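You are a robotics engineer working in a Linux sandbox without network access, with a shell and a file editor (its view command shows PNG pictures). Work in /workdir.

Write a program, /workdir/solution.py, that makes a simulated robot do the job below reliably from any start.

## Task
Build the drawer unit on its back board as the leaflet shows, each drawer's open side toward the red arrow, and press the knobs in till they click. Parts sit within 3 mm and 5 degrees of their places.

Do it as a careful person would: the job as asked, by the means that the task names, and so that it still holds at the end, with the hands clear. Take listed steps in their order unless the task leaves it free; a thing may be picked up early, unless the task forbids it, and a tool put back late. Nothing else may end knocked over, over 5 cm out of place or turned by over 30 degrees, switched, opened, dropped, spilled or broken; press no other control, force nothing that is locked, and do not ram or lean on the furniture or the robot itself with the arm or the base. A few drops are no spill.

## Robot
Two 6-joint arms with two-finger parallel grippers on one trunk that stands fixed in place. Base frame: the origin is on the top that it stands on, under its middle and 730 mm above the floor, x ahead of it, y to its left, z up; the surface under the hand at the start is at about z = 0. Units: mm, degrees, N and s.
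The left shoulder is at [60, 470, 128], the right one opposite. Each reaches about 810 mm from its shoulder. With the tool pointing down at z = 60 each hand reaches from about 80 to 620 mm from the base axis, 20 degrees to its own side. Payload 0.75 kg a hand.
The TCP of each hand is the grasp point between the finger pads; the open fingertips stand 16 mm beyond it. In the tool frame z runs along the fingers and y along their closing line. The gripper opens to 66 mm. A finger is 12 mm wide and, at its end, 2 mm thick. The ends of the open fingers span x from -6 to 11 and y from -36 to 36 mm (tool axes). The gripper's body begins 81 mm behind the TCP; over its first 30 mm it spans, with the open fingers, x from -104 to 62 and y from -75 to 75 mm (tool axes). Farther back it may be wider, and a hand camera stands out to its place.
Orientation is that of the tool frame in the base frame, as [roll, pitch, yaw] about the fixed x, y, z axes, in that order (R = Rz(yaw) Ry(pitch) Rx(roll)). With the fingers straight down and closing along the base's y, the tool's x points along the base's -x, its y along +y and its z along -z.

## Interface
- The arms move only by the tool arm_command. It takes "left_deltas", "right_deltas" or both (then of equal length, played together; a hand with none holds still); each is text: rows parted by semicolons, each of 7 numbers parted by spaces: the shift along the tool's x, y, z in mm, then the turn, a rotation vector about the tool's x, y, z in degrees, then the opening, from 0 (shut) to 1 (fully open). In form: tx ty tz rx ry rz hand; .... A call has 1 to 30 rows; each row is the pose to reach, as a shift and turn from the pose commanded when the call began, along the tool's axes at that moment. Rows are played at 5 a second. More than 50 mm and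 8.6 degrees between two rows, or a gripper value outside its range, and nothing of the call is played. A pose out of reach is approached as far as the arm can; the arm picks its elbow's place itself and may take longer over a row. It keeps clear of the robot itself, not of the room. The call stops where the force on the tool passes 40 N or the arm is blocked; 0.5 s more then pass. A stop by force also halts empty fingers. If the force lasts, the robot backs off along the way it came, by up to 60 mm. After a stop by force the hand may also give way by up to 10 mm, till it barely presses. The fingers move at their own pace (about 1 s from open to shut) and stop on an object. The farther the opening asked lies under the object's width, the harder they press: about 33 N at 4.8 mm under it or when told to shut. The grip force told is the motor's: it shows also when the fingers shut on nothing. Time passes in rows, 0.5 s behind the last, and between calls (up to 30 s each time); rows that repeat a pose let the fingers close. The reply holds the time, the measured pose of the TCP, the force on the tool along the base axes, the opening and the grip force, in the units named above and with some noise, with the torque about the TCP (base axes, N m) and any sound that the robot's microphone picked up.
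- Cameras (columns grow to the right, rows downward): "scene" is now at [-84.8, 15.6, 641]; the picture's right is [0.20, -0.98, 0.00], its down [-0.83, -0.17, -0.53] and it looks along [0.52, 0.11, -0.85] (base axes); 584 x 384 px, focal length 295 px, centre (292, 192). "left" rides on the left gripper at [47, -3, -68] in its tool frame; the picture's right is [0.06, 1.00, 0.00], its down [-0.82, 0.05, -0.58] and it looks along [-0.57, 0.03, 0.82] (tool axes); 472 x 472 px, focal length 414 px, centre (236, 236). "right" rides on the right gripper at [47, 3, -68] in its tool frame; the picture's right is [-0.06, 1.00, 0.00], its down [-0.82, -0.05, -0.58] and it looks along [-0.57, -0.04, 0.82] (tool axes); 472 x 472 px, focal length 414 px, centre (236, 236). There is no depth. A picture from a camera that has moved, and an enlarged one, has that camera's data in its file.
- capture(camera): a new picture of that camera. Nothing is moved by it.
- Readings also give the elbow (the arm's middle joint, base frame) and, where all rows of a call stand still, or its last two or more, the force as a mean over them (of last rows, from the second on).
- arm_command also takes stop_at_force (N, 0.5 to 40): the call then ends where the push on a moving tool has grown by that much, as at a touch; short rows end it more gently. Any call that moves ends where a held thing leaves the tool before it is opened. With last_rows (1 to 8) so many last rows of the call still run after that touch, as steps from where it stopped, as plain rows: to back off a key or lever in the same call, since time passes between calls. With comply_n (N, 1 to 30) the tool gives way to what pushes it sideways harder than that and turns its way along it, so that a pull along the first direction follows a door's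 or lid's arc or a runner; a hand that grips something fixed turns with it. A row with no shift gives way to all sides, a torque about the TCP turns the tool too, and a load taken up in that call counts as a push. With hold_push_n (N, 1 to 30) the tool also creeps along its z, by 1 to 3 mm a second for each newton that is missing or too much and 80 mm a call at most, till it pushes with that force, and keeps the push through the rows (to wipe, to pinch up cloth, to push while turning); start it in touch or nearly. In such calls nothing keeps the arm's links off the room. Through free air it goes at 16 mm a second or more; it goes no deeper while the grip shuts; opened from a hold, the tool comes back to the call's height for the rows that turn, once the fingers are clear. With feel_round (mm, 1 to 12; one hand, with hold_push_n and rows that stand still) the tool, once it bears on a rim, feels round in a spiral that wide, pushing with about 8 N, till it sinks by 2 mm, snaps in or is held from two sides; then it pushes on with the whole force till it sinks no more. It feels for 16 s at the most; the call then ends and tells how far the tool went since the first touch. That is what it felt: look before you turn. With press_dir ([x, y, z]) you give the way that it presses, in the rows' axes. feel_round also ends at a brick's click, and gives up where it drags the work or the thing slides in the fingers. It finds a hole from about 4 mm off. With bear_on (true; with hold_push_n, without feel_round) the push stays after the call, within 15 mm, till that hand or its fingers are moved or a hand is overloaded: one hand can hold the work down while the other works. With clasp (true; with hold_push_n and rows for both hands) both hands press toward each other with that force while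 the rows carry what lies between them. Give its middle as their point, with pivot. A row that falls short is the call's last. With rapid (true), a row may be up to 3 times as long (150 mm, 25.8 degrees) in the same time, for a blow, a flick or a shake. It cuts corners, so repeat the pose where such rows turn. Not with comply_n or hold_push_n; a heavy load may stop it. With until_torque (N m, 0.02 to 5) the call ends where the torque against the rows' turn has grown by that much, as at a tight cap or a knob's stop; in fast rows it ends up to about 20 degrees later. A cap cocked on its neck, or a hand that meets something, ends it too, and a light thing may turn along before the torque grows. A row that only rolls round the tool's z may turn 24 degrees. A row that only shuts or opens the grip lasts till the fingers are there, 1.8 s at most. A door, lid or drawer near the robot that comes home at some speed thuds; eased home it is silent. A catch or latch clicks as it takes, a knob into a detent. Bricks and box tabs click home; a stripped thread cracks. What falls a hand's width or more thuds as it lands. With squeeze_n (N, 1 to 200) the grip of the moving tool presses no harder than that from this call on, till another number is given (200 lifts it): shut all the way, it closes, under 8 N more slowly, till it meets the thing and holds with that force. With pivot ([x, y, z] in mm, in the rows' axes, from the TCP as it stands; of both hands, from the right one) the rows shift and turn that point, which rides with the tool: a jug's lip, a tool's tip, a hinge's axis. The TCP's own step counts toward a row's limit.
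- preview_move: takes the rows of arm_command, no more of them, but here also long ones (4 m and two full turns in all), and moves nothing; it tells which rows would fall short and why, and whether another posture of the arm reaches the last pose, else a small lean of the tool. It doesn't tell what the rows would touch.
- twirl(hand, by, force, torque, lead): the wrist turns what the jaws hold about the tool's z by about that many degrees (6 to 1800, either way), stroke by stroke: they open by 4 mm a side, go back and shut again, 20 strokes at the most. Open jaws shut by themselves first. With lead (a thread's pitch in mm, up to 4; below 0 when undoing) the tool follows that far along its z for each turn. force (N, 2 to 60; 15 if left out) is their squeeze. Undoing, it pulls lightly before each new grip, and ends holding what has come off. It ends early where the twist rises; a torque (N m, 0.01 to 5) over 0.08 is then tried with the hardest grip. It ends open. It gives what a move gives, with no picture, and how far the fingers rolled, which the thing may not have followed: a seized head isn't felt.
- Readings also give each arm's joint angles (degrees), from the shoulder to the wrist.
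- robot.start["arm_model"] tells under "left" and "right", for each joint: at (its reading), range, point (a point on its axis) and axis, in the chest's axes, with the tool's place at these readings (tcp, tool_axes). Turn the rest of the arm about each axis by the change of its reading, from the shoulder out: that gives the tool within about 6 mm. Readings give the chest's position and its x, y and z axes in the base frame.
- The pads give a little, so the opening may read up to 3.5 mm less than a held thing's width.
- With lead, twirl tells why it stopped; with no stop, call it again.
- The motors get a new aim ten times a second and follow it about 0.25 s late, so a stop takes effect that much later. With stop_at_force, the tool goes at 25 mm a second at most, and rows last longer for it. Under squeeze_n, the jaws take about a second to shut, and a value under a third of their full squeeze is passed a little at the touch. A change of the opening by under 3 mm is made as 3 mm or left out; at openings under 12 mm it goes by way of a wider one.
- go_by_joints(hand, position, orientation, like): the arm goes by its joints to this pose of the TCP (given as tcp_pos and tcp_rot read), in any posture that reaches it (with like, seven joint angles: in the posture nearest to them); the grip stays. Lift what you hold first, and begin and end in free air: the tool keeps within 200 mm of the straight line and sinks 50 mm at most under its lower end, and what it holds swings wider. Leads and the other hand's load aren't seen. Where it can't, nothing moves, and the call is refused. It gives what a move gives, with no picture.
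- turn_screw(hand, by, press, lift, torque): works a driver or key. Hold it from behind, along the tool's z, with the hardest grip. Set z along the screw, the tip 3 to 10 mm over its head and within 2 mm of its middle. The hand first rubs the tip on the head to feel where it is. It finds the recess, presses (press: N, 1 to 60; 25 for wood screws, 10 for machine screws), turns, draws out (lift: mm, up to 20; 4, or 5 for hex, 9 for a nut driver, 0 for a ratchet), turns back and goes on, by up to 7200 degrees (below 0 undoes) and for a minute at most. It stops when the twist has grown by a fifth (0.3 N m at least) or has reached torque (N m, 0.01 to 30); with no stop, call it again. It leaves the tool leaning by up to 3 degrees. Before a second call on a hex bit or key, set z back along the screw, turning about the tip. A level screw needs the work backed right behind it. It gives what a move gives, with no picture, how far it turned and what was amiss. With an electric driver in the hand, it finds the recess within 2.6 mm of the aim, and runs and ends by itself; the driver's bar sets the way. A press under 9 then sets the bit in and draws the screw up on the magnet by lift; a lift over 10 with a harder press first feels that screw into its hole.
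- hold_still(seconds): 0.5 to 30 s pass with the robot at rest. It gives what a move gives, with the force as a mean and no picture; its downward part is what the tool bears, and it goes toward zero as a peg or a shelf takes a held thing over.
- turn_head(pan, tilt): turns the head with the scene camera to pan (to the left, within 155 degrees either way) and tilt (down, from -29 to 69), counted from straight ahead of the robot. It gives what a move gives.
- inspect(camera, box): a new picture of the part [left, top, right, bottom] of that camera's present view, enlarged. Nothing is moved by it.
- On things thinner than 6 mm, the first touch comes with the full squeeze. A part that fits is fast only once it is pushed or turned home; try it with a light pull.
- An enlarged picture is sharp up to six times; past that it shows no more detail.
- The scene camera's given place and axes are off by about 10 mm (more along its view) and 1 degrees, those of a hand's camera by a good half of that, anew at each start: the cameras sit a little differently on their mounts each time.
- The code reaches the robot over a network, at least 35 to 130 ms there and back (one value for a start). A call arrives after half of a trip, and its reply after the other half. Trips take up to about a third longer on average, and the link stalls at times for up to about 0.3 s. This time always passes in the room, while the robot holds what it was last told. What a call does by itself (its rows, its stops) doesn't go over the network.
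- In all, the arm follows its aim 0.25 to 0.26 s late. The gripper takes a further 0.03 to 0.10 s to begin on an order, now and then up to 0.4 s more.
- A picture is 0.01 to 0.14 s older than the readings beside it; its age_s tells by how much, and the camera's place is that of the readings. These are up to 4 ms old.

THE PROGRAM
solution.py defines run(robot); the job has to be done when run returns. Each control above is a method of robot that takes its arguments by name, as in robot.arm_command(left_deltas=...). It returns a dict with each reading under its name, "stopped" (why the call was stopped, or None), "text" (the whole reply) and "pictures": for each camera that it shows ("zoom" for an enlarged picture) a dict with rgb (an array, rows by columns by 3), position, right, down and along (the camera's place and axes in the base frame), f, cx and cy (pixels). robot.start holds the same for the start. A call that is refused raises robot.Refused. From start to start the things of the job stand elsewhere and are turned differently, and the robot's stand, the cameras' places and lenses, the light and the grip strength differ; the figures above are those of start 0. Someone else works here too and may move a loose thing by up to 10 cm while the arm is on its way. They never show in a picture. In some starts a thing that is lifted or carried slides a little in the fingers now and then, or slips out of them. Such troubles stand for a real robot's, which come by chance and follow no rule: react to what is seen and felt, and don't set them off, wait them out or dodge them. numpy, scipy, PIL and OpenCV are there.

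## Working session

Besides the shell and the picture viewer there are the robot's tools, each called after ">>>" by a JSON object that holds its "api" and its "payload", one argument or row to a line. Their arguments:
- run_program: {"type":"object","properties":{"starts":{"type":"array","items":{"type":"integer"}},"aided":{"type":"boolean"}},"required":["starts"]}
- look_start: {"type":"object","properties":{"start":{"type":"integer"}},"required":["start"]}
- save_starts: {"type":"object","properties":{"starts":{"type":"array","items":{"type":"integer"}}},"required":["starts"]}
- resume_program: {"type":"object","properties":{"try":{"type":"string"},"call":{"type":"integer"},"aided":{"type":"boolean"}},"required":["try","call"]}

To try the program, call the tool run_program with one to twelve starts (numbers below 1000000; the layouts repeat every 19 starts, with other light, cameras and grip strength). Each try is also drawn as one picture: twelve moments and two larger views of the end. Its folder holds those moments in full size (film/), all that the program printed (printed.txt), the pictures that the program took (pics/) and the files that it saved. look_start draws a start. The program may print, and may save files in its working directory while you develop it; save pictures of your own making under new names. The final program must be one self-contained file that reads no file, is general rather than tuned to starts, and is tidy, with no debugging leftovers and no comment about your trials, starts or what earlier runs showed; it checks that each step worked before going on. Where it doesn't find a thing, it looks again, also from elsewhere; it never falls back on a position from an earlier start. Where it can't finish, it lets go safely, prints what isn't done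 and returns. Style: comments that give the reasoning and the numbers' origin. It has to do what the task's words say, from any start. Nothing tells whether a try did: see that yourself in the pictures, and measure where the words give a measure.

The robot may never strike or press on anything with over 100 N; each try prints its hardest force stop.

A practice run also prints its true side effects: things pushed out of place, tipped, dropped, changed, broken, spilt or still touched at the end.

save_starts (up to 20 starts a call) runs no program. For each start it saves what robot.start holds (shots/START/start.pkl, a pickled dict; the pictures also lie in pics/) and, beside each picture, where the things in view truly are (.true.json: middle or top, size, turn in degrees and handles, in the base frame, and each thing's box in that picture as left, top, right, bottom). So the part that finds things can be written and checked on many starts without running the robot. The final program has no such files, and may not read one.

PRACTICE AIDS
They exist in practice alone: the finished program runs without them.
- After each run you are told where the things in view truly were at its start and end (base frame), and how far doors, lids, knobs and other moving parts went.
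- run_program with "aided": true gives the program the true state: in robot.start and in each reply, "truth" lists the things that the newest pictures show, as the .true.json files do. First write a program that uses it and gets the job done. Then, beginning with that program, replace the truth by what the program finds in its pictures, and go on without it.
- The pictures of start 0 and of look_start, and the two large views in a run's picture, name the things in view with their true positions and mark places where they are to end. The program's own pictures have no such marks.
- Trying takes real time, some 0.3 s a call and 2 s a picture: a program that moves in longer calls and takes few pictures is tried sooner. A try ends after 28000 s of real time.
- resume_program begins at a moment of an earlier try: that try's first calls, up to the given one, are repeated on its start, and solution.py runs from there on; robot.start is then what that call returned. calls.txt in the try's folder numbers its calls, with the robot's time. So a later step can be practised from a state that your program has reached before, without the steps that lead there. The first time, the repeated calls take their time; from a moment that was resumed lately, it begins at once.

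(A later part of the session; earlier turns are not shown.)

```bash
cd /workdir; cat src/d_arm.py src/e_rig.py
```

```text
# ---------------------------------------------------------------- one arm
JOINTS = [0, 1, 3, 4, 5, 6]         # of the seven readings, the third never moves
# The joints' servo, measured by comparing commands with readings: degrees of give for each N m, degrees of sag for
# each N m of the arm's own weight, and the degrees by which friction holds a joint back. The shoulder's friction
# grows with its load, and is greater on the way up.
GIVE = np.array([0.3, 0.46, 0.28, 1.1, 0.7, 4.0])
SAG = np.array([0.0, -0.175, -0.105, -0.7, -0.3, 0.0])
FRICTION = np.array([0.16, 0.51, 0.44, 0.15, 0.23, 0.22])
LOADED_FRICTION = np.array([0.0, 0.08, 0.0, 0.0, 0.0, 0.0])
SKEW = np.array([0.0, -0.2, 0.0, 0.0, 0.0, 0.0])
FULL_OPENING = 66.0
TIP = 16.0                          # the fingertips beyond the TCP
PAD = np.array([4.5, 0.0, TIP])     # the middle of their ends
FRONT_TIP = np.array([9.0, 0.0, TIP])     # their corner on the camera's side
WRIST = (0.0, 0.0, -199.7)          # where the wrist's axes meet, by the arm's model
WAIST_LIMIT = 77.0                  # turned farther inward, preview_move says that an arm would meet the robot's body
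FULL_STRETCH = 597.0                # shoulder to wrist: the links' 306 and 300 mm with the elbow still bent by 20 degrees


def finger_shape(opening):
    """The fingers' outlines as the hand's camera sees them, in the tool's frame (triangulated in its pictures)."""
    shape, to_camera = Shape(), unit([1, 0, -1])
    for s in (1, -1):
        def at(x, y, z):
            return [x, s * (y + opening / 2), z]
        shape.edge(at(10, 0, TIP), at(-1.1, -0.1, 15.8), to_camera, to_camera, spacing=0.5)
        shape.edge(at(-1.1, -0.1, 15.8), at(-17.45, 4.5, -30), to_camera, to_camera, spacing=1)
        shape.edge(at(8.9, 1.44, TIP), at(15.76, 18.03, -20), to_camera, to_camera, spacing=0.6)
    return shape


@lru_cache(maxsize=None)
def hand_shape(opening, camera=False):
    """Boxes round the fingers, which widen toward their roots, and round the gripper's body."""
    shape = Shape()
    for s in (1, -1):
        for z in np.arange(TIP, -60, -6.0):
            back = TIP - z + 6
            shape.box([-1.5 - 0.36 * back, s * (opening / 2 + 0.09 * (back - 6)), z],
                      [10 + 0.2 * back, s * (opening / 2 + min(2 + 0.46 * back, 23)), z - 6])
    if camera:
        shape.box([25, -26, -56], [68, 26, -115])
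    return shape.box([-25, -78, -62], [25, 78, -112]).box([-104, -35, -81], [25, 35, -190])


LINK = Shape().box([-34, -34, 0], [34, 34, 300])        # the upper arm and the forearm, with their motors


class Arm:
    """Knows where a hand truly is, and what to command to bring it somewhere."""

    def __init__(self, side, start):
        model, chest = start["arm_model"][side], np.array(start["chest position"])
        self.side = side
        self.zero, self.limits = np.array(model["at"])[JOINTS], np.array(model["range"])[JOINTS]
        self.limits = self.limits + [4.0, -4.0]
        self.limits[0, 1] = WAIST_LIMIT - 0.8       # commands run ahead of the joint by up to that much
        self.points, self.axes = np.array(model["point"])[JOINTS] + chest, unit(np.array(model["axis"])[JOINTS])
        self.home = pose(model["tcp"] + chest, Rotation.from_matrix(np.array(model["tool_axes"]).T).as_matrix())
        self.offsets = np.zeros(6)          # true joint angles less their readings
        self.base = np.eye(4)               # the robot in the frame of the things, which is the scene camera's reckoning
        self.trim = np.eye(4)               # the same, as the last picture showed it for the place where it was taken
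        self.aim, self.command = None, None     # the last command, as joint angles and as the pose that the robot keeps
        self.aim_opening, self.held = FULL_OPENING, None
        self.sightings, self.finger_fits, self.looked = [], [], False
        self.read(start, lost=True)
        self.given_mount = inv(self.reading) @ View(start["pictures"][side]).given
        self.mount = self.given_mount       # the camera in the tool's frame

    def chain(self, q):
        """The tool's pose, and a point and the axis of each joint."""
        R, p, points, axes = np.eye(3), np.zeros(3), [], []
        turns = Rotation.from_rotvec(self.axes * np.radians(q - self.zero)[:, None]).as_matrix()
        for point, axis, turned in zip(self.points, self.axes, turns):
            points.append(R @ point + p)
            axes.append(R @ axis)
            R = R @ turned
            p = points[-1] - R @ point
        return pose(p, R) @ self.home, np.array(points), np.array(axes)

    def toward(self, q, goal):
        """How the tool moves with the joints (base axes), and how far it is from a goal."""
        T, points, axes = self.chain(q)
        twist = np.degrees(cv2.Rodrigues(goal[:3, :3] @ T[:3, :3].T)[0].ravel())
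        return np.r_[np.radians(np.cross(axes, T[:3, 3] - points)).T, axes.T], np.r_[goal[:3, 3] - T[:3, 3], twist]

    def solve(self, goal, q, margin=0.0):
        """The joint readings near q at which the tool is truly at the goal, or None."""
        q, goal = q + self.offsets, inv(self.trim) @ goal
        for _ in range(25):
            slopes, miss = self.toward(q, goal)
            if abs(miss).max() < 0.003:
                q = q - self.offsets
                inside = (q > self.limits[:, 0] + margin).all() and (q < self.limits[:, 1] - margin).all()
                return q if inside else None
            step = np.linalg.solve(slopes.T @ slopes + 1e-5 * np.eye(6), slopes.T @ miss)
            q = q + step * min(1.0, 25 / abs(step).max())
        return None

    def stretch(self, goal):
        return np.linalg.norm(apply(goal, WRIST) - self.shoulder)

    def waist(self, goal):
        x, y, _ = apply(inv(self.base) @ goal, WRIST) - self.points[1]
        return self.axes[0, 2] * np.degrees(np.arctan2(y, x)) - self.offsets[0]

    def in_range(self, goal):
        """Whether the wrist can be where a tool pose needs it, with a little to spare for corrections."""
        return self.stretch(goal) < FULL_STRETCH - 4 and self.waist(goal) < WAIST_LIMIT - 1.8

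    def awkwardness(self, q, goal):
        """0 for an easy posture; it rises toward each limit, so that a hold that is a little off still leaves a way."""
        # The waist turned in, the wrist's roll and bend at their ends, its axes in line, the hand folded onto the shoulder.
        spare = min((WAIST_LIMIT - 1.8 - q[0]) / 4, (168 - abs(q[5])) / 24, (self.limits[4, 1] - 2 - q[4]) / 8,
                    (abs(q[4]) - 12) / 14, (150 - q[2]) / 12)
        return np.inf if spare < 0 else 14 * max(0, 1 - spare) + 0.4 * max(0, self.stretch(goal) - 540)

    def reach(self, goal):
        """Joint readings for a tool pose, with the elbow up and the wrist bent down; None if out of reach."""
        if self.stretch(goal) > FULL_STRETCH:
            return None
        q = np.array([self.waist(goal), 10, 80, 0, 90, 0])
        q[5] = np.sign(self.axes[5] @ self.home[:3, 2]) * heading(inv(self.chain(q)[0]) @ goal)
        q = self.solve(goal, q, margin=-180)
        return None if q is None else self.solve(goal, np.r_[q[:5], wrap(q[5])])

    def moments(self, q):
        """The N m on each joint from the arm's own weight, and from a newton that hangs in the fingers."""
        T, p, axes = self.chain(q)
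        middles = [p[1] + 0.7 * (p[2] - p[1]), (p[2] + p[3]) / 2, (p[3] + p[4]) / 2, p[4], apply(T, [-10, 0, -115]), apply(T, [0, 0, 30])]
        levers = np.triu((np.cross(UP, np.array(middles) - p[:, None]) * axes[:, None]).sum(2), -1) / 1000
        return levers[:, :5] @ [7.7, 3.1, 4.0, 1.1, 5.9], levers[:, 5]      # N, as usual for an arm of this size

    def aim_for(self, q, lead=0.0):
        """The command that brings the joints to q. lead: 1 or -1 for a joint on its way up or down, 0 for one at rest."""
        own, hanging = self.moments(q)
        weight = WEIGHTS[self.held.name] if self.held else 0.0
        return q + SAG * own - GIVE * hanging * weight + SKEW + (FRICTION + LOADED_FRICTION * abs(own)) * lead

    def read(self, reply, lost=False):
        """Takes in a reply. After a stop the robot's own commanded pose is lost and has to be reckoned anew."""
        key = self.side + "_"
        self.reading = pose(reply[key + "tcp_pos"], Rotation.from_euler("xyz", reply[key + "tcp_rot"], True).as_matrix())
        self.force, self.opening = np.array(reply[key + "contact_force"]), reply[key + "grip_width"]
        # The joints are told to 0.1 degrees only; the tool's position, told to 0.1 mm, refines them.
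        q = np.array(reply[key + "joint angles"])[JOINTS]
        slopes, miss = self.toward(q, self.reading)
        self.q = q + np.linalg.solve(slopes.T @ slopes + np.eye(6), slopes.T @ miss)
        # The force told is what the motors strain against, so it shows how far the command lies ahead.
        _, points, axes = self.chain(self.q)
        strain = (axes * (np.cross(points[4] - points, self.force) / 1000 + reply[key + "torque"])).sum(1)
        aim = self.q + SAG * self.moments(self.q)[0] - GIVE * strain
        self.aim, guess = aim if lost else self.aim, self.chain(aim)[0]
        self.guesses = 1 if lost else min(self.guesses + 1, 25)         # a running mean evens out their noise
        self.command = guess if lost else self.command @ from_step(to_step(inv(self.command) @ guess) / self.guesses)

    def tool_at(self, q):
        return self.trim @ self.chain(q + self.offsets)[0]

    @property
    def tool(self):
        return self.tool_at(self.q)

    @property
    def shoulder(self):
        return apply(self.base, self.points[1])

    def body(self, q, opening, camera=True):
        """The hand, the forearm and the upper arm at some joint readings."""
        T, points, axes = self.chain(q + self.offsets)
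        parts = [Thing("hand", hand_shape(round(opening), camera), self.trim @ T)]
        for start, end in ((points[4], points[2]), (points[2], points[1])):
            along = unit(end - start)
            parts.append(Thing("link", LINK, self.trim @ pose(start, np.c_[np.cross(axes[2], along), axes[2], along])))
        return parts

    @property
    def blinds(self):
        """What of the arm may be in a camera's way."""
        return self.body(self.q, self.opening, camera=False)

    @property
    def load(self):
        """The held thing where it is now."""
        return Thing(self.held.name, self.held.shape, self.tool @ self.held.T, self.held.colour)

    def path(self, goals, q=None, pace=1.0, rows=1):
        """Joint readings, a row apart, along straight lines through the goals; None if out of reach."""
        q = self.q if q is None else q
        here, path = self.tool_at(q), []
        for goal in goals:
            shifting = goal[:3, 3] - here[:3, 3]
            turning = to_step(inv(here) @ goal)[3:]
            # Well inside the 50 mm and 8.6 degrees that a row may take, to leave room for easing in and out.
            count = max(rows, int(np.ceil(max(np.linalg.norm(shifting) / 36, np.linalg.norm(turning) / 6.2) / pace)))
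            for k in range(1, count + 1):
                part = k / count - 0.2 * np.sin(2 * np.pi * k / count) / (2 * np.pi)
                last, q = q, self.solve(shift(*(part * shifting)) @ here @ turn(*(part * turning)), q)
                if q is None or abs(q - last).max() > 20:
                    return None
                path.append(q)
            here = goal
        return path

    def swing(self, goal, hump):
        """A path by the joints to the readings `goal`; it begins and ends with the shoulder's lift by `hump` degrees."""
        def along(count):
            parts = np.arange(1, count + 1) / count
            ways, lifts = (parts - ease * np.sin(2 * np.pi * parts) / (2 * np.pi) for ease in (0.7 if hump else 0.3, 0.3))
            return [self.q + way * (goal - self.q) + hump * np.sin(np.pi * lift) * np.array([0, -1, 0, 0, 1, 0])
                    for way, lift in zip(ways, lifts)]
        trial = along(12)
        return along(max(2, int(np.ceil(13 * max(self.row_share(a, b) for a, b in zip([self.q] + trial, trial))))))

    def row_share(self, a, b):
        """The step between two joint readings, in rows of the largest size allowed."""
        step = to_step(inv(self.chain(a)[0]) @ self.chain(b)[0])
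        return max(np.linalg.norm(step[:3]) / 47, np.linalg.norm(step[3:]) / 8.2)

    def pressing_path(self, steps):
        """A path through (tool pose, force, its point, rows): the soft joints are sent as far ahead as gives that force."""
        q, ahead, path = self.q, np.zeros(6), []
        for goal, force, point, rows in steps:
            part = self.path([goal], q, rows=rows)
            if part is None:
                return None
            q = part[-1]
            _, points, axes = self.chain(q + self.offsets)
            before, ahead = ahead, GIVE * (axes * np.cross(apply(inv(self.base), point) - points, force)).sum(1) / 1000
            path += [each + before + (ahead - before) * (k + 1) / len(part) for k, each in enumerate(part)]
        return path

    def aims(self, path, settle=True):
        """Joint commands for a path: each joint is led by its friction, then left without strain so as not to creep."""
        aims, lead = [], np.zeros(6)
        for before, q in zip([self.q] + path, path):
            lead = np.clip(lead + (q - before) / 0.06, -1, 1)
            aims.append(self.aim_for(q, lead))
        return aims + [aims[-1]] * 3 + [self.aim_for(path[-1])] if settle else aims

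    def spaced(self, aims):
        """The same commands, with more between those that lie too far apart for one row."""
        spaced = []
        for last, aim in zip([self.aim] + aims, aims):
            spaced += list(np.linspace(last, aim, 2 + int(self.row_share(last, aim) + (0 if spaced else 0.3)))[1:])
        return spaced

    def rows(self, aims):
        """The text of rows for joint commands; the last of them becomes the commanded pose."""
        poses = [self.chain(aim)[0] for aim in aims]
        steps = [to_step(inv(self.command) @ T) for T in poses]
        self.aim, self.command = aims[-1], poses[-1]
        return ";".join(" ".join("%.3f" % v for v in [*step, self.aim_opening / FULL_OPENING]) for step in steps)


# ---------------------------------------------------------------- the robot as a whole
class Trouble(Exception):
    """A step did not work."""


def clearance(points, things, enough=30.0):
    """The least distance from the points to the things' boxes; below 0 where they are inside."""
    points = np.ascontiguousarray(points.T)
    for thing in things:
        middles, halves = thing.shape.extents()
        local = thing.T[:3, :3].T @ (points - thing.T[:3, 3:])
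        local = local[:, (abs(local - middles[0]) < halves[0] + enough).all(0)]
        if local.size:
            outside = abs(local - middles[1:]) - halves[1:]
            enough = min(enough, (np.sqrt((np.maximum(outside, 0) ** 2).sum(1)) + np.minimum(outside.max(1), 0)).min())
    return enough


@lru_cache(maxsize=None)
def slides(step):
    """Ways in which a thing can move between the pads: along the tool's x and z, and round its y."""
    return np.array([shift(x * step, 0, z * step) @ turn(y=angle)
                     for x in range(-8, 9) for z in range(-6, 13) for angle in range(-27, 28, 3)])


def squared(T, grip):
    """The pose of a thing in the tool's frame, once the pads have centred and squared it; its place along them stays."""
    return from_step(to_step(T @ grip.T) * [1, 0, 1, 0, 1, 0]) @ inv(grip.T)


class Rig:
    """Both arms and the cameras, and the things on the table that they have to keep clear of."""

    def __init__(self, robot):
        self.robot = robot
        self.left, self.right = self.arms = [Arm(side, robot.start) for side in ("left", "right")]
        self.scene = View(robot.start["pictures"]["scene"])
        self.things = [Thing("pole", POLE, np.eye(4))]
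        self.calibration = np.zeros(27)
        self.clicked = False
        self.taken = None           # the way by which the thing in a hand was taken

    def other(self, arm):
        return self.right if arm is self.left else self.left

    def besides(self, *things):
        return [each for each in self.things if each not in things]

    # ---- moving
    def send(self, arm, aims, **options):
        """Plays joint commands, and listens for a knob's click meanwhile."""
        aims = arm.spaced(aims)
        for part in np.array_split(aims, (len(aims) + 29) // 30):
            try:
                reply = self.robot.arm_command(**{arm.side + "_deltas": arm.rows(part)}, **options)
            except self.robot.Refused as refusal:
                reply = dict(self.robot.hold_still(seconds=0.5), stopped=str(refusal))
            cut = reply["stopped"] or ("out of reach" in reply["text"] and "a row was out of reach")
            for each in self.arms:
                each.read(reply, lost=each is arm and bool(cut))
            self.clicked |= any(word in str(reply.get("heard")) for word in ("click", "snap"))
            if cut:
                raise Trouble("the %s arm stopped: %s" % (arm.side, cut))

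    def move(self, arm, *goals, pace=1.0, settle=True):
        """Moves the tool along straight lines."""
        path = arm.path(goals, pace=pace)
        if path is None:
            raise Trouble("the %s hand can't reach a pose" % arm.side)
        self.send(arm, arm.aims(path, settle))

    def press(self, arm, steps):
        path = arm.pressing_path(steps)
        if path is None:
            raise Trouble("the %s hand can't reach a pose" % arm.side)
        self.send(arm, arm.aims(path, settle=False))

    def room(self, arm, q, opening, held=None, more=()):
        """How far the arm at some readings, with what it holds, stays from the table and the things."""
        hand, forearm, _ = arm.body(q, opening)
        points = [apply(hand.T, hand.shape.cloud()), apply(forearm.T, LINK.cloud(18))]
        if held:
            points.append(apply(hand.T @ held.T, held.shape.cloud()))
        points = np.concatenate(points)
        return min(clearance(points, [*self.things, *more]), points[:, 2].min() + 5)        # touching the mat does no harm

    def travel(self, arm, goal, settle=True):
        """Swings the arm to a pose in free air, as high over the things between as it has to."""
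        def room(q):
            return self.room(arm, q, max(arm.opening, arm.aim_opening * (not arm.held)), arm.held, other_hand)

        arm.trim, other_hand = arm.base, self.other(arm).blinds[:1]
        q = arm.reach(goal)
        if q is not None:
            ends = room(arm.q) - 2, room(q) - 2
            for margin, hump in ((m, h) for m in (25, 10) for h in (0, 3, 6, 10, 15, 22, 30)):
                path = arm.swing(q, hump)
                path = [arm.q] + [each for a, b in zip([arm.q] + path, path) for each in ((a + b) / 2, b)]
                # The margin asked for grows by 3 mm a half row from what there is at either end.
                if all(room(each) > min(margin, ends[0] + 3 * k - 6, ends[1] + 3 * (len(path) - k) - 9)
                       for k, each in enumerate(path)):
                    self.send(arm, arm.aims(path[2::2], settle))
                    return
        raise Trouble("the %s arm has no free way" % arm.side)

    def park(self, arm):
        """Takes the arm out of the other's way and out of the scene camera's sight of the work."""
        spot = shift(*arm.shoulder + [240, 0, 132])
        if np.linalg.norm(arm.tool[:3, 3] - spot[:3, 3]) > 50:
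            self.travel(arm, spot @ DOWN)

    def grip(self, arm, opening, rows=6, **options):
        arm.aim_opening = opening
        self.send(arm, [arm.aim_for(arm.q)] * rows, **options)

    # ---- looking
    def hand_view(self, arm):
        view = View(self.robot.capture(camera=arm.side)["pictures"][arm.side])
        if not arm.looked:          # the pictures of the start were taken on the move
            arm.mount = arm.given_mount = inv(arm.reading) @ view.given
            arm.looked = True
        # The picture tells the camera's pose by the readings at that moment, more finely than a move's reply.
        slopes, miss = arm.toward(arm.q, view.given @ inv(arm.given_mount))
        arm.q = arm.q + np.linalg.solve(slopes.T @ slopes + 1e-4 * np.eye(6), slopes.T @ miss)
        view.T = arm.tool @ arm.mount
        return view

    def scene_view(self, points, margin=3):
        """An enlarged scene picture that holds the points."""
        pixels = self.scene.project(points)
        low = np.clip(pixels.min(0) - margin, 0, self.scene.size - 20)
        high = np.clip(pixels.max(0) + margin, low + 20, self.scene.size)
        reply = self.robot.inspect(camera="scene", box=[int(v) for v in (*low, *high)])
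        # Enlarged more than to about 0.6 mm a pixel, faint edges are too soft to be found.
        return View(shrunk(reply["pictures"]["zoom"], 1100), self.scene.T)

    def measure(self, arm, loose=(), scene=True, trials=(), pressed=False):
        """Fits things near the hand, the held thing and the hand's own error to fresh pictures; gives if all were found.

        loose: pairs of a thing and how far it may be off, as a step in its frame; the others stand on the first.
        trials: other poses to try for the last of them. A held thing is tried as if it had slid between the pads.
        pressed: the held thing has just been pushed down, so it won't have sunk between them.
        """
        views = [self.hand_view(arm)]
        things, slacks = [thing for thing, _ in loose], [slack for _, slack in loose]
        pad = arm.tool @ shift(*PAD - [0, 0, 6])
        if arm.held:
            arm.held.T, size = squared(arm.held.T, self.taken.grip), np.ptp(arm.held.shape.corners(), axis=0).max()
            things.append(arm.load)
            slacks.append((2, 0.5, 2, 0.7, max(1.5, 130 / size), 0.7))      # between the pads a thing slides and swivels
            trials = pad @ slides(min(2.5, size / 26)) @ inv(pad) @ arm.load.T
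        if scene:
            views.append(self.scene_view(np.concatenate([t.corners for t in things]), margin=8))
        blinds = [t for t in self.besides(*things) if t.name != "leaflet"
                  and np.linalg.norm(t.T[:2, 3] - things[0].T[:2, 3]) < 250] + arm.blinds
        for wall in (t for t in things if t.name == "wall" and pressed):
            wall.lean = find_lean(views[1], wall, blinds + [t for t in things if t is not wall])
        # The calibration leaves 1 to 2 mm and a quarter degree.
        spread = np.r_[1.2, 1.2, 1.5, 0.5, 0.5, 0.5, np.ravel(slacks)]

        def attempt(last, reaches):
            starts = [Thing(t.name, t.shape, T) for t, T in zip(things, [t.T for t in things[:-1]] + [last])]

            @lru_cache(maxsize=1)
            def poses(*x):
                steps = np.zeros(len(spread))
                steps[spread > 0] = x
                error, *steps = [from_step(step) for step in steps.reshape(-1, 6)]
                found = [t.T @ step for t, step in zip(starts, steps)]
                found[1:len(loose)] = [found[0] @ inv(starts[0].T) @ T for T in found[1:len(loose)]]
                if arm.held:
                    found[-1] = pad @ error @ steps[-1] @ inv(pad) @ last
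                return [pad @ error @ inv(pad) @ views[0].T, self.scene.T] + found

            fit = Fit([(view, t.shape, lambda x, i=i, k=k: (poses(*x)[i], poses(*x)[2 + k]),
                        blinds + [o for o in starts if o is not t])
                       for k, t in enumerate(starts) for i, view in enumerate(views)], spread[spread > 0], reaches)
            hits, expected = (counts.reshape(len(things), -1).sum(1) for counts in (fit.hits, fit.expected))
            # A fit that is far from what was expected has to be clearly better.
            moved = np.linalg.norm(apply(last, things[-1].shape.corners()) - things[-1].corners, axis=1).mean()
            surprise = ((fit.x / fit.spread) ** 2).sum() + (moved / 1.5) ** 2
            sunk = things[-1].corners[:, 2].mean() - apply(poses(*fit.x)[-1], things[-1].shape.corners())[:, 2].mean()
            merit = fit.merit - 3 * np.log1p(surprise / 4) - 3 * pressed * max(0.0, sunk - 1.5)
            note('  measure', [t.name for t in things], fit.hits, fit.expected, fit.x, round(merit))
            return merit, hits / np.maximum(expected, 20), poses(*fit.x)

        results = [attempt(things[-1].T, reaches) for reaches in ((5, 4, 2.5, 1.5), (14, 11, 8, 6, 4, 2.5, 1.5))]
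        if len(trials) and (not loose or max(shares[-1] for _, shares, _ in results) < 0.85):
            results += [attempt(T, (8, 6, 4, 2.5, 1.5)) for T in likeliest(views, things[-1], trials, blinds + things[:-1])]
        _, shares, (camera, _, *found) = max(results, key=lambda result: result[0])
        if any(share < 0.55 and thing.name != "wall" for thing, share in zip(things, shares)):
            return False
        if arm.held and arm.held.shape is KNOB:         # its spin about its own axis doesn't show
            found[-1] = found[-1] @ turn(z=-heading(inv(arm.load.T) @ found[-1]))
        arm.trim = camera @ inv(views[0].T) @ arm.trim
        for thing, T in zip(things, found):
            thing.T = T
        if arm.held:
            arm.held.T = inv(arm.tool) @ found[-1]
            note('  held', to_step(arm.held.T @ self.taken.grip.T))
        return True

    # ---- calibrating
    def looking_at(self, arm, point, turned, height):
        """The upright tool pose at a height from which the hand's camera sees a point just above the fingers."""
        x, y, _ = point - arm.shoulder
        tool = turn(z=np.degrees(np.arctan2(y, x)) + turned) @ DOWN
        camera = tool @ arm.given_mount
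        sight = camera[:3, :3] @ unit([0, -0.12, 1])
        return shift(*(point + sight * (height + camera[2, 3] - point[2]) / sight[2] - camera[:3, 3])) @ tool

    def fit_fingers(self, arm, view):
        """Where the camera sits on the hand, from the fingers in its picture."""
        fingers = finger_shape(arm.opening)
        points, along = visible_edges(view, arm.given_mount, fingers, np.eye(4))
        trials = np.array([shift(x, y) for x in range(-18, 19) for y in range(-18, 19)])
        found = []
        for ahead in range(-30, 31, 2):
            relatives = shift(z=ahead) @ trials @ inv(arm.given_mount)
            scores = edge_scores(view, relatives, points[::3], along[::3], 2.0)
            found.append((scores.max(), inv(relatives[scores.argmax()])))
        fits = [(Fit([(view, fingers, lambda x: (mount @ from_step(x), np.eye(4)), ())], [5, 5, 5, 0.8, 0.8, 0.8]), mount)
                for _, mount in sorted(found, key=lambda f: -f[0])[:5]]
        fit, mount = max(fits, key=lambda f: f[0].share)
        note('  fingers', fit.share, to_step(inv(arm.given_mount) @ mount @ from_step(fit.x)))
        if fit.share > 0.8:
            arm.finger_fits.append((mount @ from_step(fit.x), fit.covariance))

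    def sight(self, arm):
        """Takes a hand picture of the things and calibrates with it; gives whether they were found."""
        view = self.hand_view(arm)
        if len(arm.finger_fits) < 2:
            self.fit_fingers(arm, view)
            self.calibrate()
            view.T = arm.tool @ arm.mount
        things = [t for t in self.things if t.name not in ("pole", "leaflet", "rack")
                  and view.shows(view.project(apply(t.T, t.shape.samples[::9, :3]))).mean() > 0.1]
        # Uncalibrated, the camera may point 6 degrees off and stand 30 mm off, which makes 130 pixels.
        for start in aim_view(view, things, arm.blinds, 130 if len(arm.sightings) < 2 else 60) if things else ():
            camera = lru_cache(maxsize=1)(lambda *x: start @ from_step(x))
            links = [(view, t.shape, lambda x, t=t: (camera(*x), t.T), [o for o in things if o is not t] + arm.blinds)
                     for t in things]
            fit = Fit(links, [15, 15, 15, 4, 4, 4], (20, 16, 13, 10, 7, 4, 2.5, 1.5))
            note('  sight', arm.side, fit.share, fit.hits.sum(), to_step(inv(camera(*fit.x)) @ view.T))
            if fit.share > 0.65 and fit.hits.sum() > 200:
                arm.sightings.append((arm.q, camera(*fit.x), fit.covariance))
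                self.calibrate()
                return True
        return False

    def calibrate(self):
        """The robot's place, the joints' offsets and the cameras' mounts that explain all sightings best."""
        slack = np.diag([0.5, 0.5, 0.5, 0.1, 0.1, 0.1]) ** 2        # what play in the joints leaves unexplained
        # By the interface: 10 mm and a degree for the scene camera, 2 to 6 degrees at a hand, half the first for a mount.
        spread = np.r_[12, 12, 1, [2, 0.8, 1, 2, 1.5, 3, 6, 6, 10, 0.6, 0.6, 0.6] * 2]

        def whitened(seen, reckoned, covariance):
            return np.linalg.solve(np.linalg.cholesky(covariance), to_step(inv(seen) @ reckoned))

        def misses(x):
            self.calibration, parts = x, [x / spread]
            for arm, own in zip(self.arms, x[3:].reshape(2, 12)):
                arm.base = arm.trim = flat(*x[:3])
                arm.offsets, arm.mount = own[:6], arm.given_mount @ from_step(own[6:])
                parts += [whitened(mount, arm.mount, covariance + slack / 9) for mount, covariance in arm.finger_fits]
                parts += [whitened(camera, arm.tool_at(q) @ arm.mount, covariance + slack) for q, camera, covariance in arm.sightings]
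            return np.concatenate(parts)

        x = least_squares(misses, self.calibration, max_nfev=6).x
        r = misses(least_squares(misses, x, loss="cauchy", f_scale=3, max_nfev=8).x)
        note('  calibration', self.calibration[:3], self.left.offsets, self.right.offsets, abs(r[27:]).max(initial=0))
        self.things[0].T = self.left.base
```

```bash
cd /workdir; cat src/f_find.py src/g_kinds.py
```

```text
# ---------------------------------------------------------------- finding things in a picture
def best_of(view, shape, poses, others=()):
    """The share and pose of the best fit among some poses."""
    return max([settle(view, shape, T, others) for T in poses], key=lambda fit: fit[0], default=(0.0, None))


def inside(point, thing, margin=0.0):
    """Whether a point lies over a thing's footprint."""
    corners, local = thing.shape.corners(), apply(inv(thing.T), point)
    return ((local > corners.min(0) - margin) & (local < corners.max(0) + margin))[:2].all()


def find_drawers(view, others, wanted, closer):
    """Drawers that stand on their backs; closer(points) gives a better view. The hole tells a front's way round."""
    def free(T):
        return not any(inside(T[:3, 3], thing, 20 * (thing.name != "drawer")) for thing in others + drawers) \
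            and not hidden(apply(T, [[0, 0, FRONT_TOP]]), view.T[:3, 3], others)[0]

    def either_way(view, poses):
        return best_of(view, DRAWER_FRONT, [T @ turn(z=yaw) for T in poses for yaw in (0, 180)])

    drawers = []
    poses = search(view, DRAWER_FRONT, shift(280, -20), (320, 380), np.arange(0, 360, 12), 4, count=60, apart=30)
    for share, T in sorted((either_way(view, [T]) for T in list(filter(free, poses))[:20]), key=lambda fit: -fit[0])[:wanted + 4]:
        if len(drawers) < wanted and share > 0.5 and free(T):
            near = closer(apply(T, DRAWER.corners()))
            share, T = either_way(near, [T] + search(near, DRAWER_FRONT, T, (16, 16), np.arange(0, 360, 5), 2, count=2, apart=5))
            note('  front', share, T[:2, 3])
            if share > 0.72 and free(T) and settle(near, DRAWER, T, others + drawers, (2, 1.5))[0] > 0.65:
                drawers.append(Thing("drawer", DRAWER, T))
                drawers[-1].view = near
    for drawer in drawers:
        drawer.colour = shade(drawer.view, drawer, others + [each for each in drawers if each is not drawer])
        del drawer.view
    return drawers


def shade(view, drawer, others):
    """A front's colour, if clear, by its rim beside the pale wall under it. Glare can whiten the face, but not the rim."""
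    ratios, eye = [], view.T[:3, 3]
    # Of the open side only the walls' edges show, so it serves only where no other side does.
    for yaw, depth, along in ((90, 28.5, 19), (-90, 28.5, 19), (180, 23.5, 23), (0, 23.5, 26)):
        side = drawer.T @ turn(z=yaw)
        if unit(eye - apply(side, [0, 0, 82])) @ side[:3, 1] > 0.12 and (yaw or not ratios):
            rim, wall = (apply(side, [[x, y, z] for x in np.linspace(-along, along, 7 if yaw else 2)])
                         for y, z in ((depth + 2.1, 81), (depth + 0.1, 45)))
            free = ~hidden(wall, eye, others)
            ratios += list((view.colours(view.project(rim)).sum(1) / view.colours(view.project(wall)).sum(1))[free])
    ratio = np.median(ratios) if ratios else np.nan
    note('  shade', float(ratio))
    return "dark" if ratio < 0.62 else "pale" if ratio > 0.74 else None


def not_mat(view):
    red, green, blue = np.moveaxis(cv2.GaussianBlur(view.rgb, (0, 0), 1.5), -1, 0)
    return ((red > green - 3) & (red > blue - 3) & (red > 40)).astype(np.uint8)


def unexplained(view, things, blinds):
    """The pixels near wood that don't lie on the edge of a known thing; the leaflet's drawings count for little."""
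    heed = cv2.dilate(not_mat(view), np.ones((9, 9))).astype(np.float32)
    for thing in things:
        if thing.name == "leaflet":
            pixels = view.project([point for point in apply(thing.T, LEAFLET.cloud(30)) if apply(inv(view.T), point)[2] > 20])
            heed *= 1 - 0.7 * cv2.fillConvexPoly(np.zeros_like(heed), cv2.convexHull(pixels.astype(np.int32)), 1)
        points, _ = visible_edges(view, view.T, thing.shape, thing.T, [each for each in things + blinds if each is not thing], 1)
        for point in apply(thing.T, points):
            radius = 1.5 + 0.8 * view.f / np.linalg.norm(point - view.T[:3, 3])
            cv2.circle(heed, view.project(point).astype(int), round(radius), 0, -1)
    return heed


# A board comes to rest on the table, in the rack's slots, on its rails or on the unit.
UNIT_TOP = BACK_THICK + WALL_TOP
BOARD_FALLS = [(turn(x=angle), level) for level, angles in ((0, (-75, -60, -45, -30, 30, 45, 60, 75, 90)), (8, [0]),
                                                           (RAIL_TOP, range(-75, 91, 15)), (UNIT_TOP, [90])) for angle in angles]
DRAWER_FALLS = [(turn(*axis * angle), level) for level, angles in ((0, range(-75, 91, 15)), (UNIT_TOP, [90]))
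                for angle in angles for axis in np.eye(3)[:2]]


def find_fallen(views, shape, rests, point, others):
    """The pose of a thing that has come to rest within 17 cm of a point, or None.

    views: pairs of a view and what of the arms is in it. rests: pairs of a tilt and the height of what it rests on.
    A plain block of the thing's size is tried with these, all over the table; then the thing is fitted freely.
    """
    middle, half = (each[0, :, 0] for each in shape.extents())
    block = Shape().block(*half[:2], -half[2], half[2])

    def fitted(T):
        @lru_cache(maxsize=1)
        def poses(*x):      # a hand's camera may be off by a millimetre or two
            cameras = [shift(*error) @ view.T for (view, _), error in zip(views, np.reshape((0, 0, 0) + x[6:], (-1, 3)))]
            return cameras, T @ from_step(x[:6]) @ shift(*-middle)
        fit = Fit([(view, shape, lambda x, k=k: (poses(*x)[0][k], poses(*x)[1]), others + blinds)
                   for k, (view, blinds) in enumerate(views)], [10] * 6 + [1] * 3 * (len(views) - 1), (10, 7, 4, 2.5, 1.5))
        found = poses(*fit.x)[1]
        return fit.merit * (room(found, shape) > -3.5 and fit.hits.sum() > 0.7 * max(100, fit.expected.sum())), found

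    def room(T, shape):
        points = apply(T, shape.cloud())
        return min(clearance(points, others), points[:, 2].min())

    spots = point * [1, 1, 0] + np.mgrid[-170:171:5, -170:171:5, :1].reshape(3, -1).T
    for view, blinds in views:
        view.heed = unexplained(view, others, blinds)
    poses = [flat(*point[:2], yaw, level - apply(tilt, block.corners())[:, 2].min()) @ tilt
             for tilt, level in rests for yaw in np.arange(0, 180, 7.5)]
    scores, starts = sum(scan(view, block, poses, spots - point * [1, 1, 0], 5, True) for view, _ in views), []
    for k, spot in zip(*np.unravel_index(np.argsort(-scores, axis=None)[:3000], scores.shape)):
        T = slid(poses[k], *(spots[spot] - point)[:2], 0)
        if len(starts) < 10 and room(T, block) > -7 and all(abs(apply(T, block.corners()) - apply(each, block.corners())).max() > 14 for each in starts):
            starts.append(T)
    fits = [fitted(T @ flip) for T in starts for flip in (np.eye(4), turn(x=180), turn(y=180), turn(z=180))]
    merit, T = max(fits, key=lambda fit: fit[0], default=(0, None))
    note('  fallen', [round(fit[0]) for fit in sorted(fits, key=lambda fit: -fit[0]) if fit[0]][:12])
    return T if merit > 3 else None


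def find_lean(view, wall, others):
    """By how much a side board leans outward; 0 if it is hidden."""
    fit = max((Fit([(view, SIDE_BOARD, lambda x: (view.T, wall.seat @ turn(x=x[0])), others)], [5], (4, 2.5, 1.5), [start])
               for start in (0, 3, 6, 9, -4)), key=lambda fit: fit.merit)
    note('  lean', fit.x, fit.hits, fit.expected)
    return fit.x[0] * (fit.share > 0.7 and fit.hits[0] > 30)


def brass(rgb):
    """Brass is a far deeper yellow than any of the woods."""
    red, green, blue = np.moveaxis(rgb + 1.0, -1, 0)
    return (blue < 0.42 * red) & (green > 0.55 * red) & (green < 1.05 * red) & (red > 35)


def level_under(spot, things):
    """The height of the highest top over a spot of the table."""
    tops = [0.0]
    for thing in things:
        x, y, _ = apply(inv(thing.T), spot)
        tops += [thing.T[2, 3] + high[2] for low, high in thing.shape.boxes if low[0] < x < high[0] and low[1] < y < high[1]]
    return max(tops)


# How a knob may rest: the turn of its axis from upright, the height of its neck, and the share of its edges to be found.
# It lies on its head's side or tipped onto its peg; a fallen one may have its peg up, on something or in the air.
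KNOB_RESTS = [(90, 9, 0.5), (70, 8.5, 0.65), (115, 12, 0.7), (140, 13, 0.7), (180, 11, 0.7)]


def find_knobs(view, others, blinds):
    """Knobs that stand in their strip's holes, or rest on the table, the strip or the unit."""
    found, pixel = [], np.linalg.norm(view.on_level(view.size / 2, 0) - view.T[:3, 3]) / view.f
    mask = brass(cv2.GaussianBlur(view.rgb, (0, 0), 1.0))
    for (middle, area, _), level in product(blobs(mask, 50 / pixel ** 2), (0, 17, BACK_THICK + FRONT_TOP)):
        reach = [np.sqrt(area) * pixel * 0.6 + 4] * 2
        for tilt, height, least in KNOB_RESTS + [(0, 8, 0.5)] * (level == 17):
            spot = view.on_level(middle, level + height + 5 * (tilt == 0)) * [1, 1, 0]
            if abs(level_under(spot, others) - level) < 2:
                T, yaws = shift(*spot + [0, 0, level + height]) @ turn(y=-tilt), np.arange(0, 360, 15) if tilt % 180 else [0]
                for T in search(view, KNOB_ABOUT_NECK, T, reach, yaws, 1.5, count=4 if least == 0.5 else 2, apart=4):
                    share, T = settle(view, KNOB_ABOUT_NECK, T, others + blinds, (4, 2.5, 1.5))
                    if share > max(least, 0.7 * (level > 0 and tilt > 0)):
                        found.append((share - 0.3 * least, T @ shift(z=-15)))
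    knobs = []
    for share, T in sorted(found, key=lambda f: -f[0]):
        if not any(same_knob(knob.T, T) for knob in knobs):
            knobs.append(Thing("knob", KNOB, T))
            knobs[-1].share = share
    return knobs


def same_knob(first, second):
    """Whether two poses have their heads, which are 18 mm thick, in one place."""
    return np.linalg.norm(apply(first, [0, 0, 20]) - apply(second, [0, 0, 20])) < 16


# ---------------------------------------------------------------- how each kind of part is held and put in
class Grip(namedtuple("Grip", "cost T width opening cock", defaults=[0])):
    """T: the tool in the frame of the held part. cock: by how much the fingers stand askew to its faces before they shut."""

    @property
    def aim(self):
        return self.T @ shift(z=TIP / 2) @ turn(x=self.cock) @ shift(z=-TIP / 2) if self.cock else self.T


def grips(point, depth, width, gap, tilts, flips=(0, 180), cost=0.0, lean_cost=0.4):
    """Grips across a part's y, the fingertips `depth` beyond a point and open by `gap` on each side.

    Leaning the hand lengthens the arm's reach, but takes room: each degree off the first tilt has a cost.
    """
    return [Grip(cost + lean_cost * abs(tilt - tilts[0]),
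                 shift(*point) @ turn(y=tilt) @ turn(z=flip) @ DOWN @ shift(*[0, 0, depth] - PAD),
                 width, min(width + 2 * gap, FULL_OPENING)) for tilt in tilts for flip in flips]


TILTS = (0, 10, -10, 20, -20, 30, -30, 40, -40)


def board_grips(thickness, top, depth, offsets):
    return [grip for x in offsets
            for grip in grips((x, 0, top - depth), 0, thickness, 7, TILTS, cost=0.3 * (abs(x) - abs(offsets[0])))]


def board_rescues(half, top):
    """Grips for a board that has fallen: at its middle or a corner, deep or shallow.

    The hand is too broad to lie parallel to a board that lies on the rails. Its jaws are set round the edge askew
    instead, and turn the board as they shut.
    """
    sides = [(x, tilt) for x in (0, half[0] - 22) for tilt in (-20, 0, 20, 40, 55)] + [(half[0] - 22, 70), (half[0] - 22, 85)]
    return [Grip(grip.cost + 0.6 * abs(cock) + 0.15 * abs(tilt) + 0.05 * x + 12 * (depth < 20), grip.T, grip.width,
                 grip.width + 14 + 0.4 * abs(cock), cock)
            for (x, tilt), s, depth, cock in product(sides, (1, -1), (24, 13), (0, 12, -12, 24, -24, 35, -35, 44, -44)) if x or s > 0
            for grip in grips((s * x, 0, top - depth), 0, 2 * half[1], 0, (s * tilt,))]


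# A drawer is held by its front: across its height, deep and with the jaws wide or, in a tight spot, less deep and narrow;
# else across its width.
DRAWER_TILTS = TILTS + (50, -50, 60, -60)
DRAWER_GRIPS = [grip._replace(T=turn(z=yaw) @ grip.T)
                for yaw, width, depth, gap, cost in ((0, 51, 18, 7.5, 0), (0, 51, 13, 7.5, 6), (0, 51, 13, 4, 12), (90, 61, 13, 2.5, 20))
                for grip in grips((0, 0, FRONT_TOP - depth), 0, width, gap, DRAWER_TILTS, cost=cost)]
# One that has fallen may have to be laid elsewhere first: by its middle out of a tight spot, by its back if that is up.
DRAWER_RESCUES = [grip._replace(T=turn(z=yaw) @ grip.T)
                  for yaw, width, z, tilts in ((90, 57, 45, (90, -90, 70, -70)), (0, 47, 45, (90, -90)), (90, 57, 18, (135, -135, 150, -150)))
                  for grip in grips((0, 0, z), 0, width, 4.5, tilts, cost=60, lean_cost=0)]
DRAWER_RESTS = [np.eye(4)] + [shift(z=depth) @ turn(x=90) @ turn(z=yaw) @ shift(z=-44) for yaw, depth in ((0, 24.5), (180, 24.5), (90, 29.5), (-90, 29.5))]

# A knob that is held at 45 degrees to its axis can be taken lying and put in standing; the hand's camera is then on
# the side of the head, since the other side of the hand is too bulky to go near the table. The grips across it serve
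# mainly to fetch a knob from a tight spot: by the head, by the neck, or end to end. The last are for one on its head.
KNOB_GRIPS = grips((0, 0, 20), 4.5, 18, 6, (45, 40, 50, 30, 15), (0,))
for gap, cost in ((6, 8), (3, 12)):
    KNOB_GRIPS += grips((0, 0, 20), 5, 18, gap, (90, 75, 105), cost=cost, lean_cost=0.1) \
        + grips((0, 0, 2), 5, 12, gap, (90,), cost=cost + 10) + grips((0, 0, 13), 5, KNOB_TOP, gap, (90,), (90, -90), cost + 6)
KNOB_GRIPS += grips((0, 0, 18), 4, 18, 6, (135, 150, 120), cost=25)


class Kind:
    """A kind of part that goes straight down into a slot, cell or hole with half a millimetre of play.

    The arm is good to about 1 mm only. So the part is leant until one lower corner leads, that corner is dipped
    well inside the opening and drawn against its walls, and the part is righted about it while the walls guide it.
    An entry is a list of phases, with a fresh look after each, and a phase is a list of rows. A row is: that corner's
    shift along and across the part (from its place, outward) and its height over the rim; the roll and pitch; how far
    the other end trails across; the push along, across and up in N; where the push acts (1 at the corner, -1 at the
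    other end); and the rows of time that the step takes.

    rim, pauses, drops: the heights over its seat at which the part enters, at which it is looked at on its way
    down, and from which it may be left to slide home where the fingers have no room to follow.
    """

    def __init__(self, name, shape, half, rim, entry, grips, pauses=(), drops=(0,), sides=(1, -1), rests=(), rescues=()):
        self.name, self.shape, self.half, self.rim, self.entry = name, shape, half, rim, entry
        self.pauses, self.drops, self.top = pauses, drops, shape.corners()[:, 2].max()
        self.corners = [np.array([i * half[0], j * half[1], 0]) for i in (1, -1) for j in sides]
        self.rests = rests              # how it is set down on the table, the proper way first; a board goes in the rack
        self.grips = sorted(grips, key=lambda grip: grip.cost)
        self.rescues = sorted(grips + list(rescues) if rests else board_rescues(half, self.top), key=lambda grip: grip.cost)

    def step(self, target, corner, along, across, up, roll=0, pitch=0, trail=0, push=(0, 0, 0), where=0, rows=1):
        """The part's pose for an entry row, with the push, its point and the rows."""
        i, j = np.sign(corner[:2])
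        T = target @ shift(*(corner + [i * along, j * across, self.rim + up])) \
            @ turn(z=i * j * np.degrees(trail / (2 * self.half[0]))) @ turn(y=i * pitch) @ turn(x=-j * roll) @ shift(*-corner)
        return T, target[:3, :3] @ (np.array(push) * [i, j, 1]), apply(T, corner * [where, 1, 1]), rows

    def level(self, height, push=(0, 0, -1), rows=1):
        """The row that holds the part straight over its seat."""
        return 0, 0, height - self.rim, 0, 0, 0, push, 0, rows

    def height(self, offset):
        """How high the part's highest lower corner is, from its pose as seen from its seat."""
        return max(apply(offset, [corner, -corner])[:, 2].max() for corner in self.corners)

    def fault(self, phase, offset, corner):
        """0 if a phase of the entry has worked; else by how much to shift it along, outward, at the next try."""
        along, across, up = (apply(offset, corner) - corner) * [*np.sign(corner[:2]), 1] - [0, 0, self.rim]
        if phase < len(self.entry) - 1:
            # The corner has stayed on top of the wall, or has gone down beside the notch and on past it.
            return -1.3 if up > -1.2 else 1.3 if across > 2.2 else 0
        return 0.8 * (self.height(offset) > self.rim - 2.5)        # the other end has stayed on top

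    def alike(self, T):
        """The poses that look the same as T. A lying knob may be gripped aslant, to keep one finger off a wall."""
        if self.shape in (SIDE_BOARD, CROSS_BOARD):
            return [T, T @ shift(z=self.top) @ turn(y=180)]
        if self.shape is not KNOB:
            return [T]
        if abs(T[2, 2]) > 0.9:
            return [T @ turn(z=spin) for spin in range(0, 360, 30)]
        upward = T @ turn(z=np.degrees(np.arctan2(T[2, 1], T[2, 0])))
        return [upward @ turn(z=spin) for spin in (0, 20, -20)]


# Rolled by 12 degrees, a 12 mm board wedges 3.6 mm deep in its groove, with both lower edges under the rim.
GROOVE_ENTRY = [[(-5, -4.5, 4, 12, 4, 0, (0, 0, 0), 1, 3),
                 (-5, -4, -2.5, 12, 4, 0, (0, 0, -1), 1, 3),
                 (-4, 0, -3.5, 10, 4, 0, (0, 1.2, -2), 1, 3),
                 (-3, 0, -4.5, 0, 4, 0, (0, 1.2, -2), 1, 5),
                 (0, 0, -4.5, 0, 3.5, 0, (1, 1.2, -2), 1, 3),
                 (0, 0, -6, 0, 0, 0, (1, 0.8, -2), 1, 5),
                 (0, 0, -8, 0, 0, 0, (0.3, 0, -4), 0, 3),
                 (0, 0, -8, 0, 0, 0, (0, 0, -4), 0, 2)]]


def slot_entry(half, rim):
    """Back into the rack, whose slots are 18 mm deep and open at the ends; `rim` is the one that the rows count from."""
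    return [(0, -aside * half, height - rim, roll, 0, 0, push, 0, rows) for aside, height, roll, push, rows in
            ((0.8, 22, 12, (0, 0, 0), 4), (0.8, 15.5, 12, (0, 0, -1), 4), (0, 14.5, 10, (0, 1.2, -2), 4),
             (0, 13.5, 0, (0, 1.2, -2), 6), (0, 12, 0, (0, -0.6, -1.5), 3), (0, 0, 0, (0, 0, -1), 6), (0, 0, 0, (0, 0, -1), 2))]


def notch_entry(half, roll, pitch, out, push):
    """Into two notches, one end after the other; between them the leading end goes `out` and presses by `push`.

    The first touch swivels a long board between the pads, so it is looked at again before the other end goes down.
    """
    # Where it is pushed outward, the corner starts farther in, and is rolled less so as to slide freely in its notch.
    aside, inset, eased, deep = 0.75 * half + 0.3, 1.4 + 0.7 * push, roll - 3 * push, 2.7 + push
    # The corner is dipped without a push, since in free air a newton moves the soft arm by 3 to 4 mm.
    return [[(-inset, -aside, 3, roll, pitch, 0, (0, 0, 0), 1, 2),
             (-inset, -aside, -3, roll, pitch, 0, (0, 0, 0), 1, 4),
             (-1.4, -aside / 2, -deep, roll, pitch, 0, (0.3 * push, 0.2, -0.7), 1, 2),
             (push - 1.4, 0, -deep, eased, pitch, 0, (push, 1, -1), 1, 3)],
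            [(out, 0, -deep, eased, pitch * 0.6, aside * 0.7, (push, 0.7, -0.7), 1, 3),
             (out, 0, -2.7, eased, 0.3, aside * 0.7, (push, 0.7, -1), 0.3, 3),
             (out, 0, -2.7, eased, -0.2, 0, (push, 1.3, -1.5), -0.3, 3),
             (out, 0, -4, 0, 0, 0, (push, 1, -1.5), 0, 6)]
            + [(out / 2, 0, -6, 0, 0, 0, (push, side, -1), -0.4, 3) for side in (-1, 1)]
            + [(0, 0, -9, 0, 0, 0, (0, 0, -0.5), 0, 3)]]


# Leant by 10 degrees both ways, a drawer's other corners stay 3 mm over the rim while the first is drawn to the walls.
CELL_ENTRY = [[(-3, -3, 4, 10, 9, 0, (0, 0, 0), 1, 3),
               (-3, -3, -5.5, 10, 9, 0, (0, 0, 0), 1, 3),
               (0, 0, -5.5, 10, 9, 0, (0.9, 0.9, 0), 1, 4),
               (0, 0, -5.5, 9, 8, 0, (0.9, 0.9, 0), 1, 2),
               (0, 0, -6.5, 0, 0, 0, (0.8, 0.8, -0.5), 1, 7),
               (0.5, 0.5, -11, 0, 0, 0, (0, 0, -0.5), 0, 3)]]

# A hole is countersunk, so a peg finds it by itself from 2 mm off; it is drawn round a small circle to find it from more.
HOLE_ENTRY = [[(0, 0, 2, 0, 0, 0, (0, 0, 0), 0, 3), (0, 0, -3, 0, 0, 0, (0, 0, -1), 0, 3)]
              + [(0, 0, -4, 0, 0, 0, (x, y, -2), 0, 1) for x, y in ((1, 0), (0, 1), (-1, 0), (0, -1), (1, 0))]
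              + [(0, 0, -6, 0, 0, 0, (0, 0, -3), 0, 4)]]

# A side board leans outward at a touch, so what goes between the two is shifted by a third of a notch's depth;
# the cross boards stand fast. These lead with their inner edge, since a push outward would tip a side board.
SIDES = Kind("side board", SIDE_BOARD, (71, 6), GROOVE_DEPTH, GROOVE_ENTRY, board_grips(12, 83, 32, (0, 14, -14, 28, -28, 42, -42)))
CROSSES = Kind("cross board", CROSS_BOARD, (96.5, 6), 83, notch_entry(6, 12, 3.5, 1.2, 0),
               board_grips(12, 83, 32, (0, 20, -20)), (45, 25), (0, 5), sides=(1,))
LONGS = Kind("long divider", LONG_DIVIDER, (96.5, 3), WALL_TOP, notch_entry(3, 15, 3.5, 1.2, 0),
             board_grips(6, 75, 32, (0,)), (40, 20), (0, 8, 16))
# A short divider's slot meets the long one's 37 mm over its seat. It is held over that slot, since a push beside it
# tips the whole frame, and so has to be let go before the fingers come down on the long divider.
SHORTS = Kind("short divider", SHORT_DIVIDER, (54.5, 3), WALL_TOP, notch_entry(3, 15, 5, 0, 0.9),
              board_grips(6, 75, 24, (0,)), (41, 32.5), (27, 31))
# A drawer is let go while the fingers are still clear of its neighbours' fronts, and slides down by itself.
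DRAWERS = Kind("drawer", DRAWER, (28.5, 23.5), WALL_TOP, CELL_ENTRY, DRAWER_GRIPS, drops=(6, 12, 18, 24),
               rests=DRAWER_RESTS, rescues=DRAWER_RESCUES)
KNOBS = Kind("knob", KNOB, (3, 3), PEG, HOLE_ENTRY, KNOB_GRIPS, drops=(0, 3), sides=(1,), rests=[LYING])
KINDS = {kind.name: kind for kind in (SIDES, CROSSES, LONGS, SHORTS, DRAWERS, KNOBS)}

# The back board is drawn over the table by a strip between a groove and its edge, with one finger in the groove.
BACK_GRIPS = [grip._replace(T=turn(z=yaw) @ grip.T)
              for yaw, inner, outer, aside in ((0, 63.25, 105, 60), (180, 63.25, 80, 60), (90, 105.25, 115, 30), (-90, 105.25, 115, 30))
              for x in (0, aside, -aside)
              for grip in grips((x, (inner + outer) / 2, -5), 0, outer - inner, 3.5, TILTS[:7], cost=0.1 * abs(x))]

# The leaflet's steps 2 to 7. Each place comes with all the ways round in which a part may take it.
Step = namedtuple("Step", "kind places colour", defaults=[None])
CELLS = [("dark" if (column + row) % 2 == 0 else "pale", shift(64 * (column - 1), 27 - 54 * row))
         for row in (0, 1) for column in (0, 1, 2)]
STEPS = [Step(SIDES, [flat(s * SIDE_X, 0, 90 * s, -GROOVE_DEPTH)]) for s in (1, -1)] \
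    + [Step(CROSSES, [flat(0, s * CROSS_Y, 90 + 90 * s, -GROOVE_DEPTH)]) for s in (1, -1)] \
    + [Step(LONGS, [flat(0, 0, yaw) for yaw in (0, 180)])] \
    + [Step(SHORTS, [flat(s * DIVIDER_X, 0, yaw) for yaw in (90, -90)]) for s in (1, -1)] \
    + [Step(DRAWERS, [cell], colour) for colour, cell in CELLS] \
    + [Step(KNOBS, KNOBS.alike(cell @ shift(0, HOLE_Y, FRONT_TOP - PEG))) for _, cell in CELLS]
```

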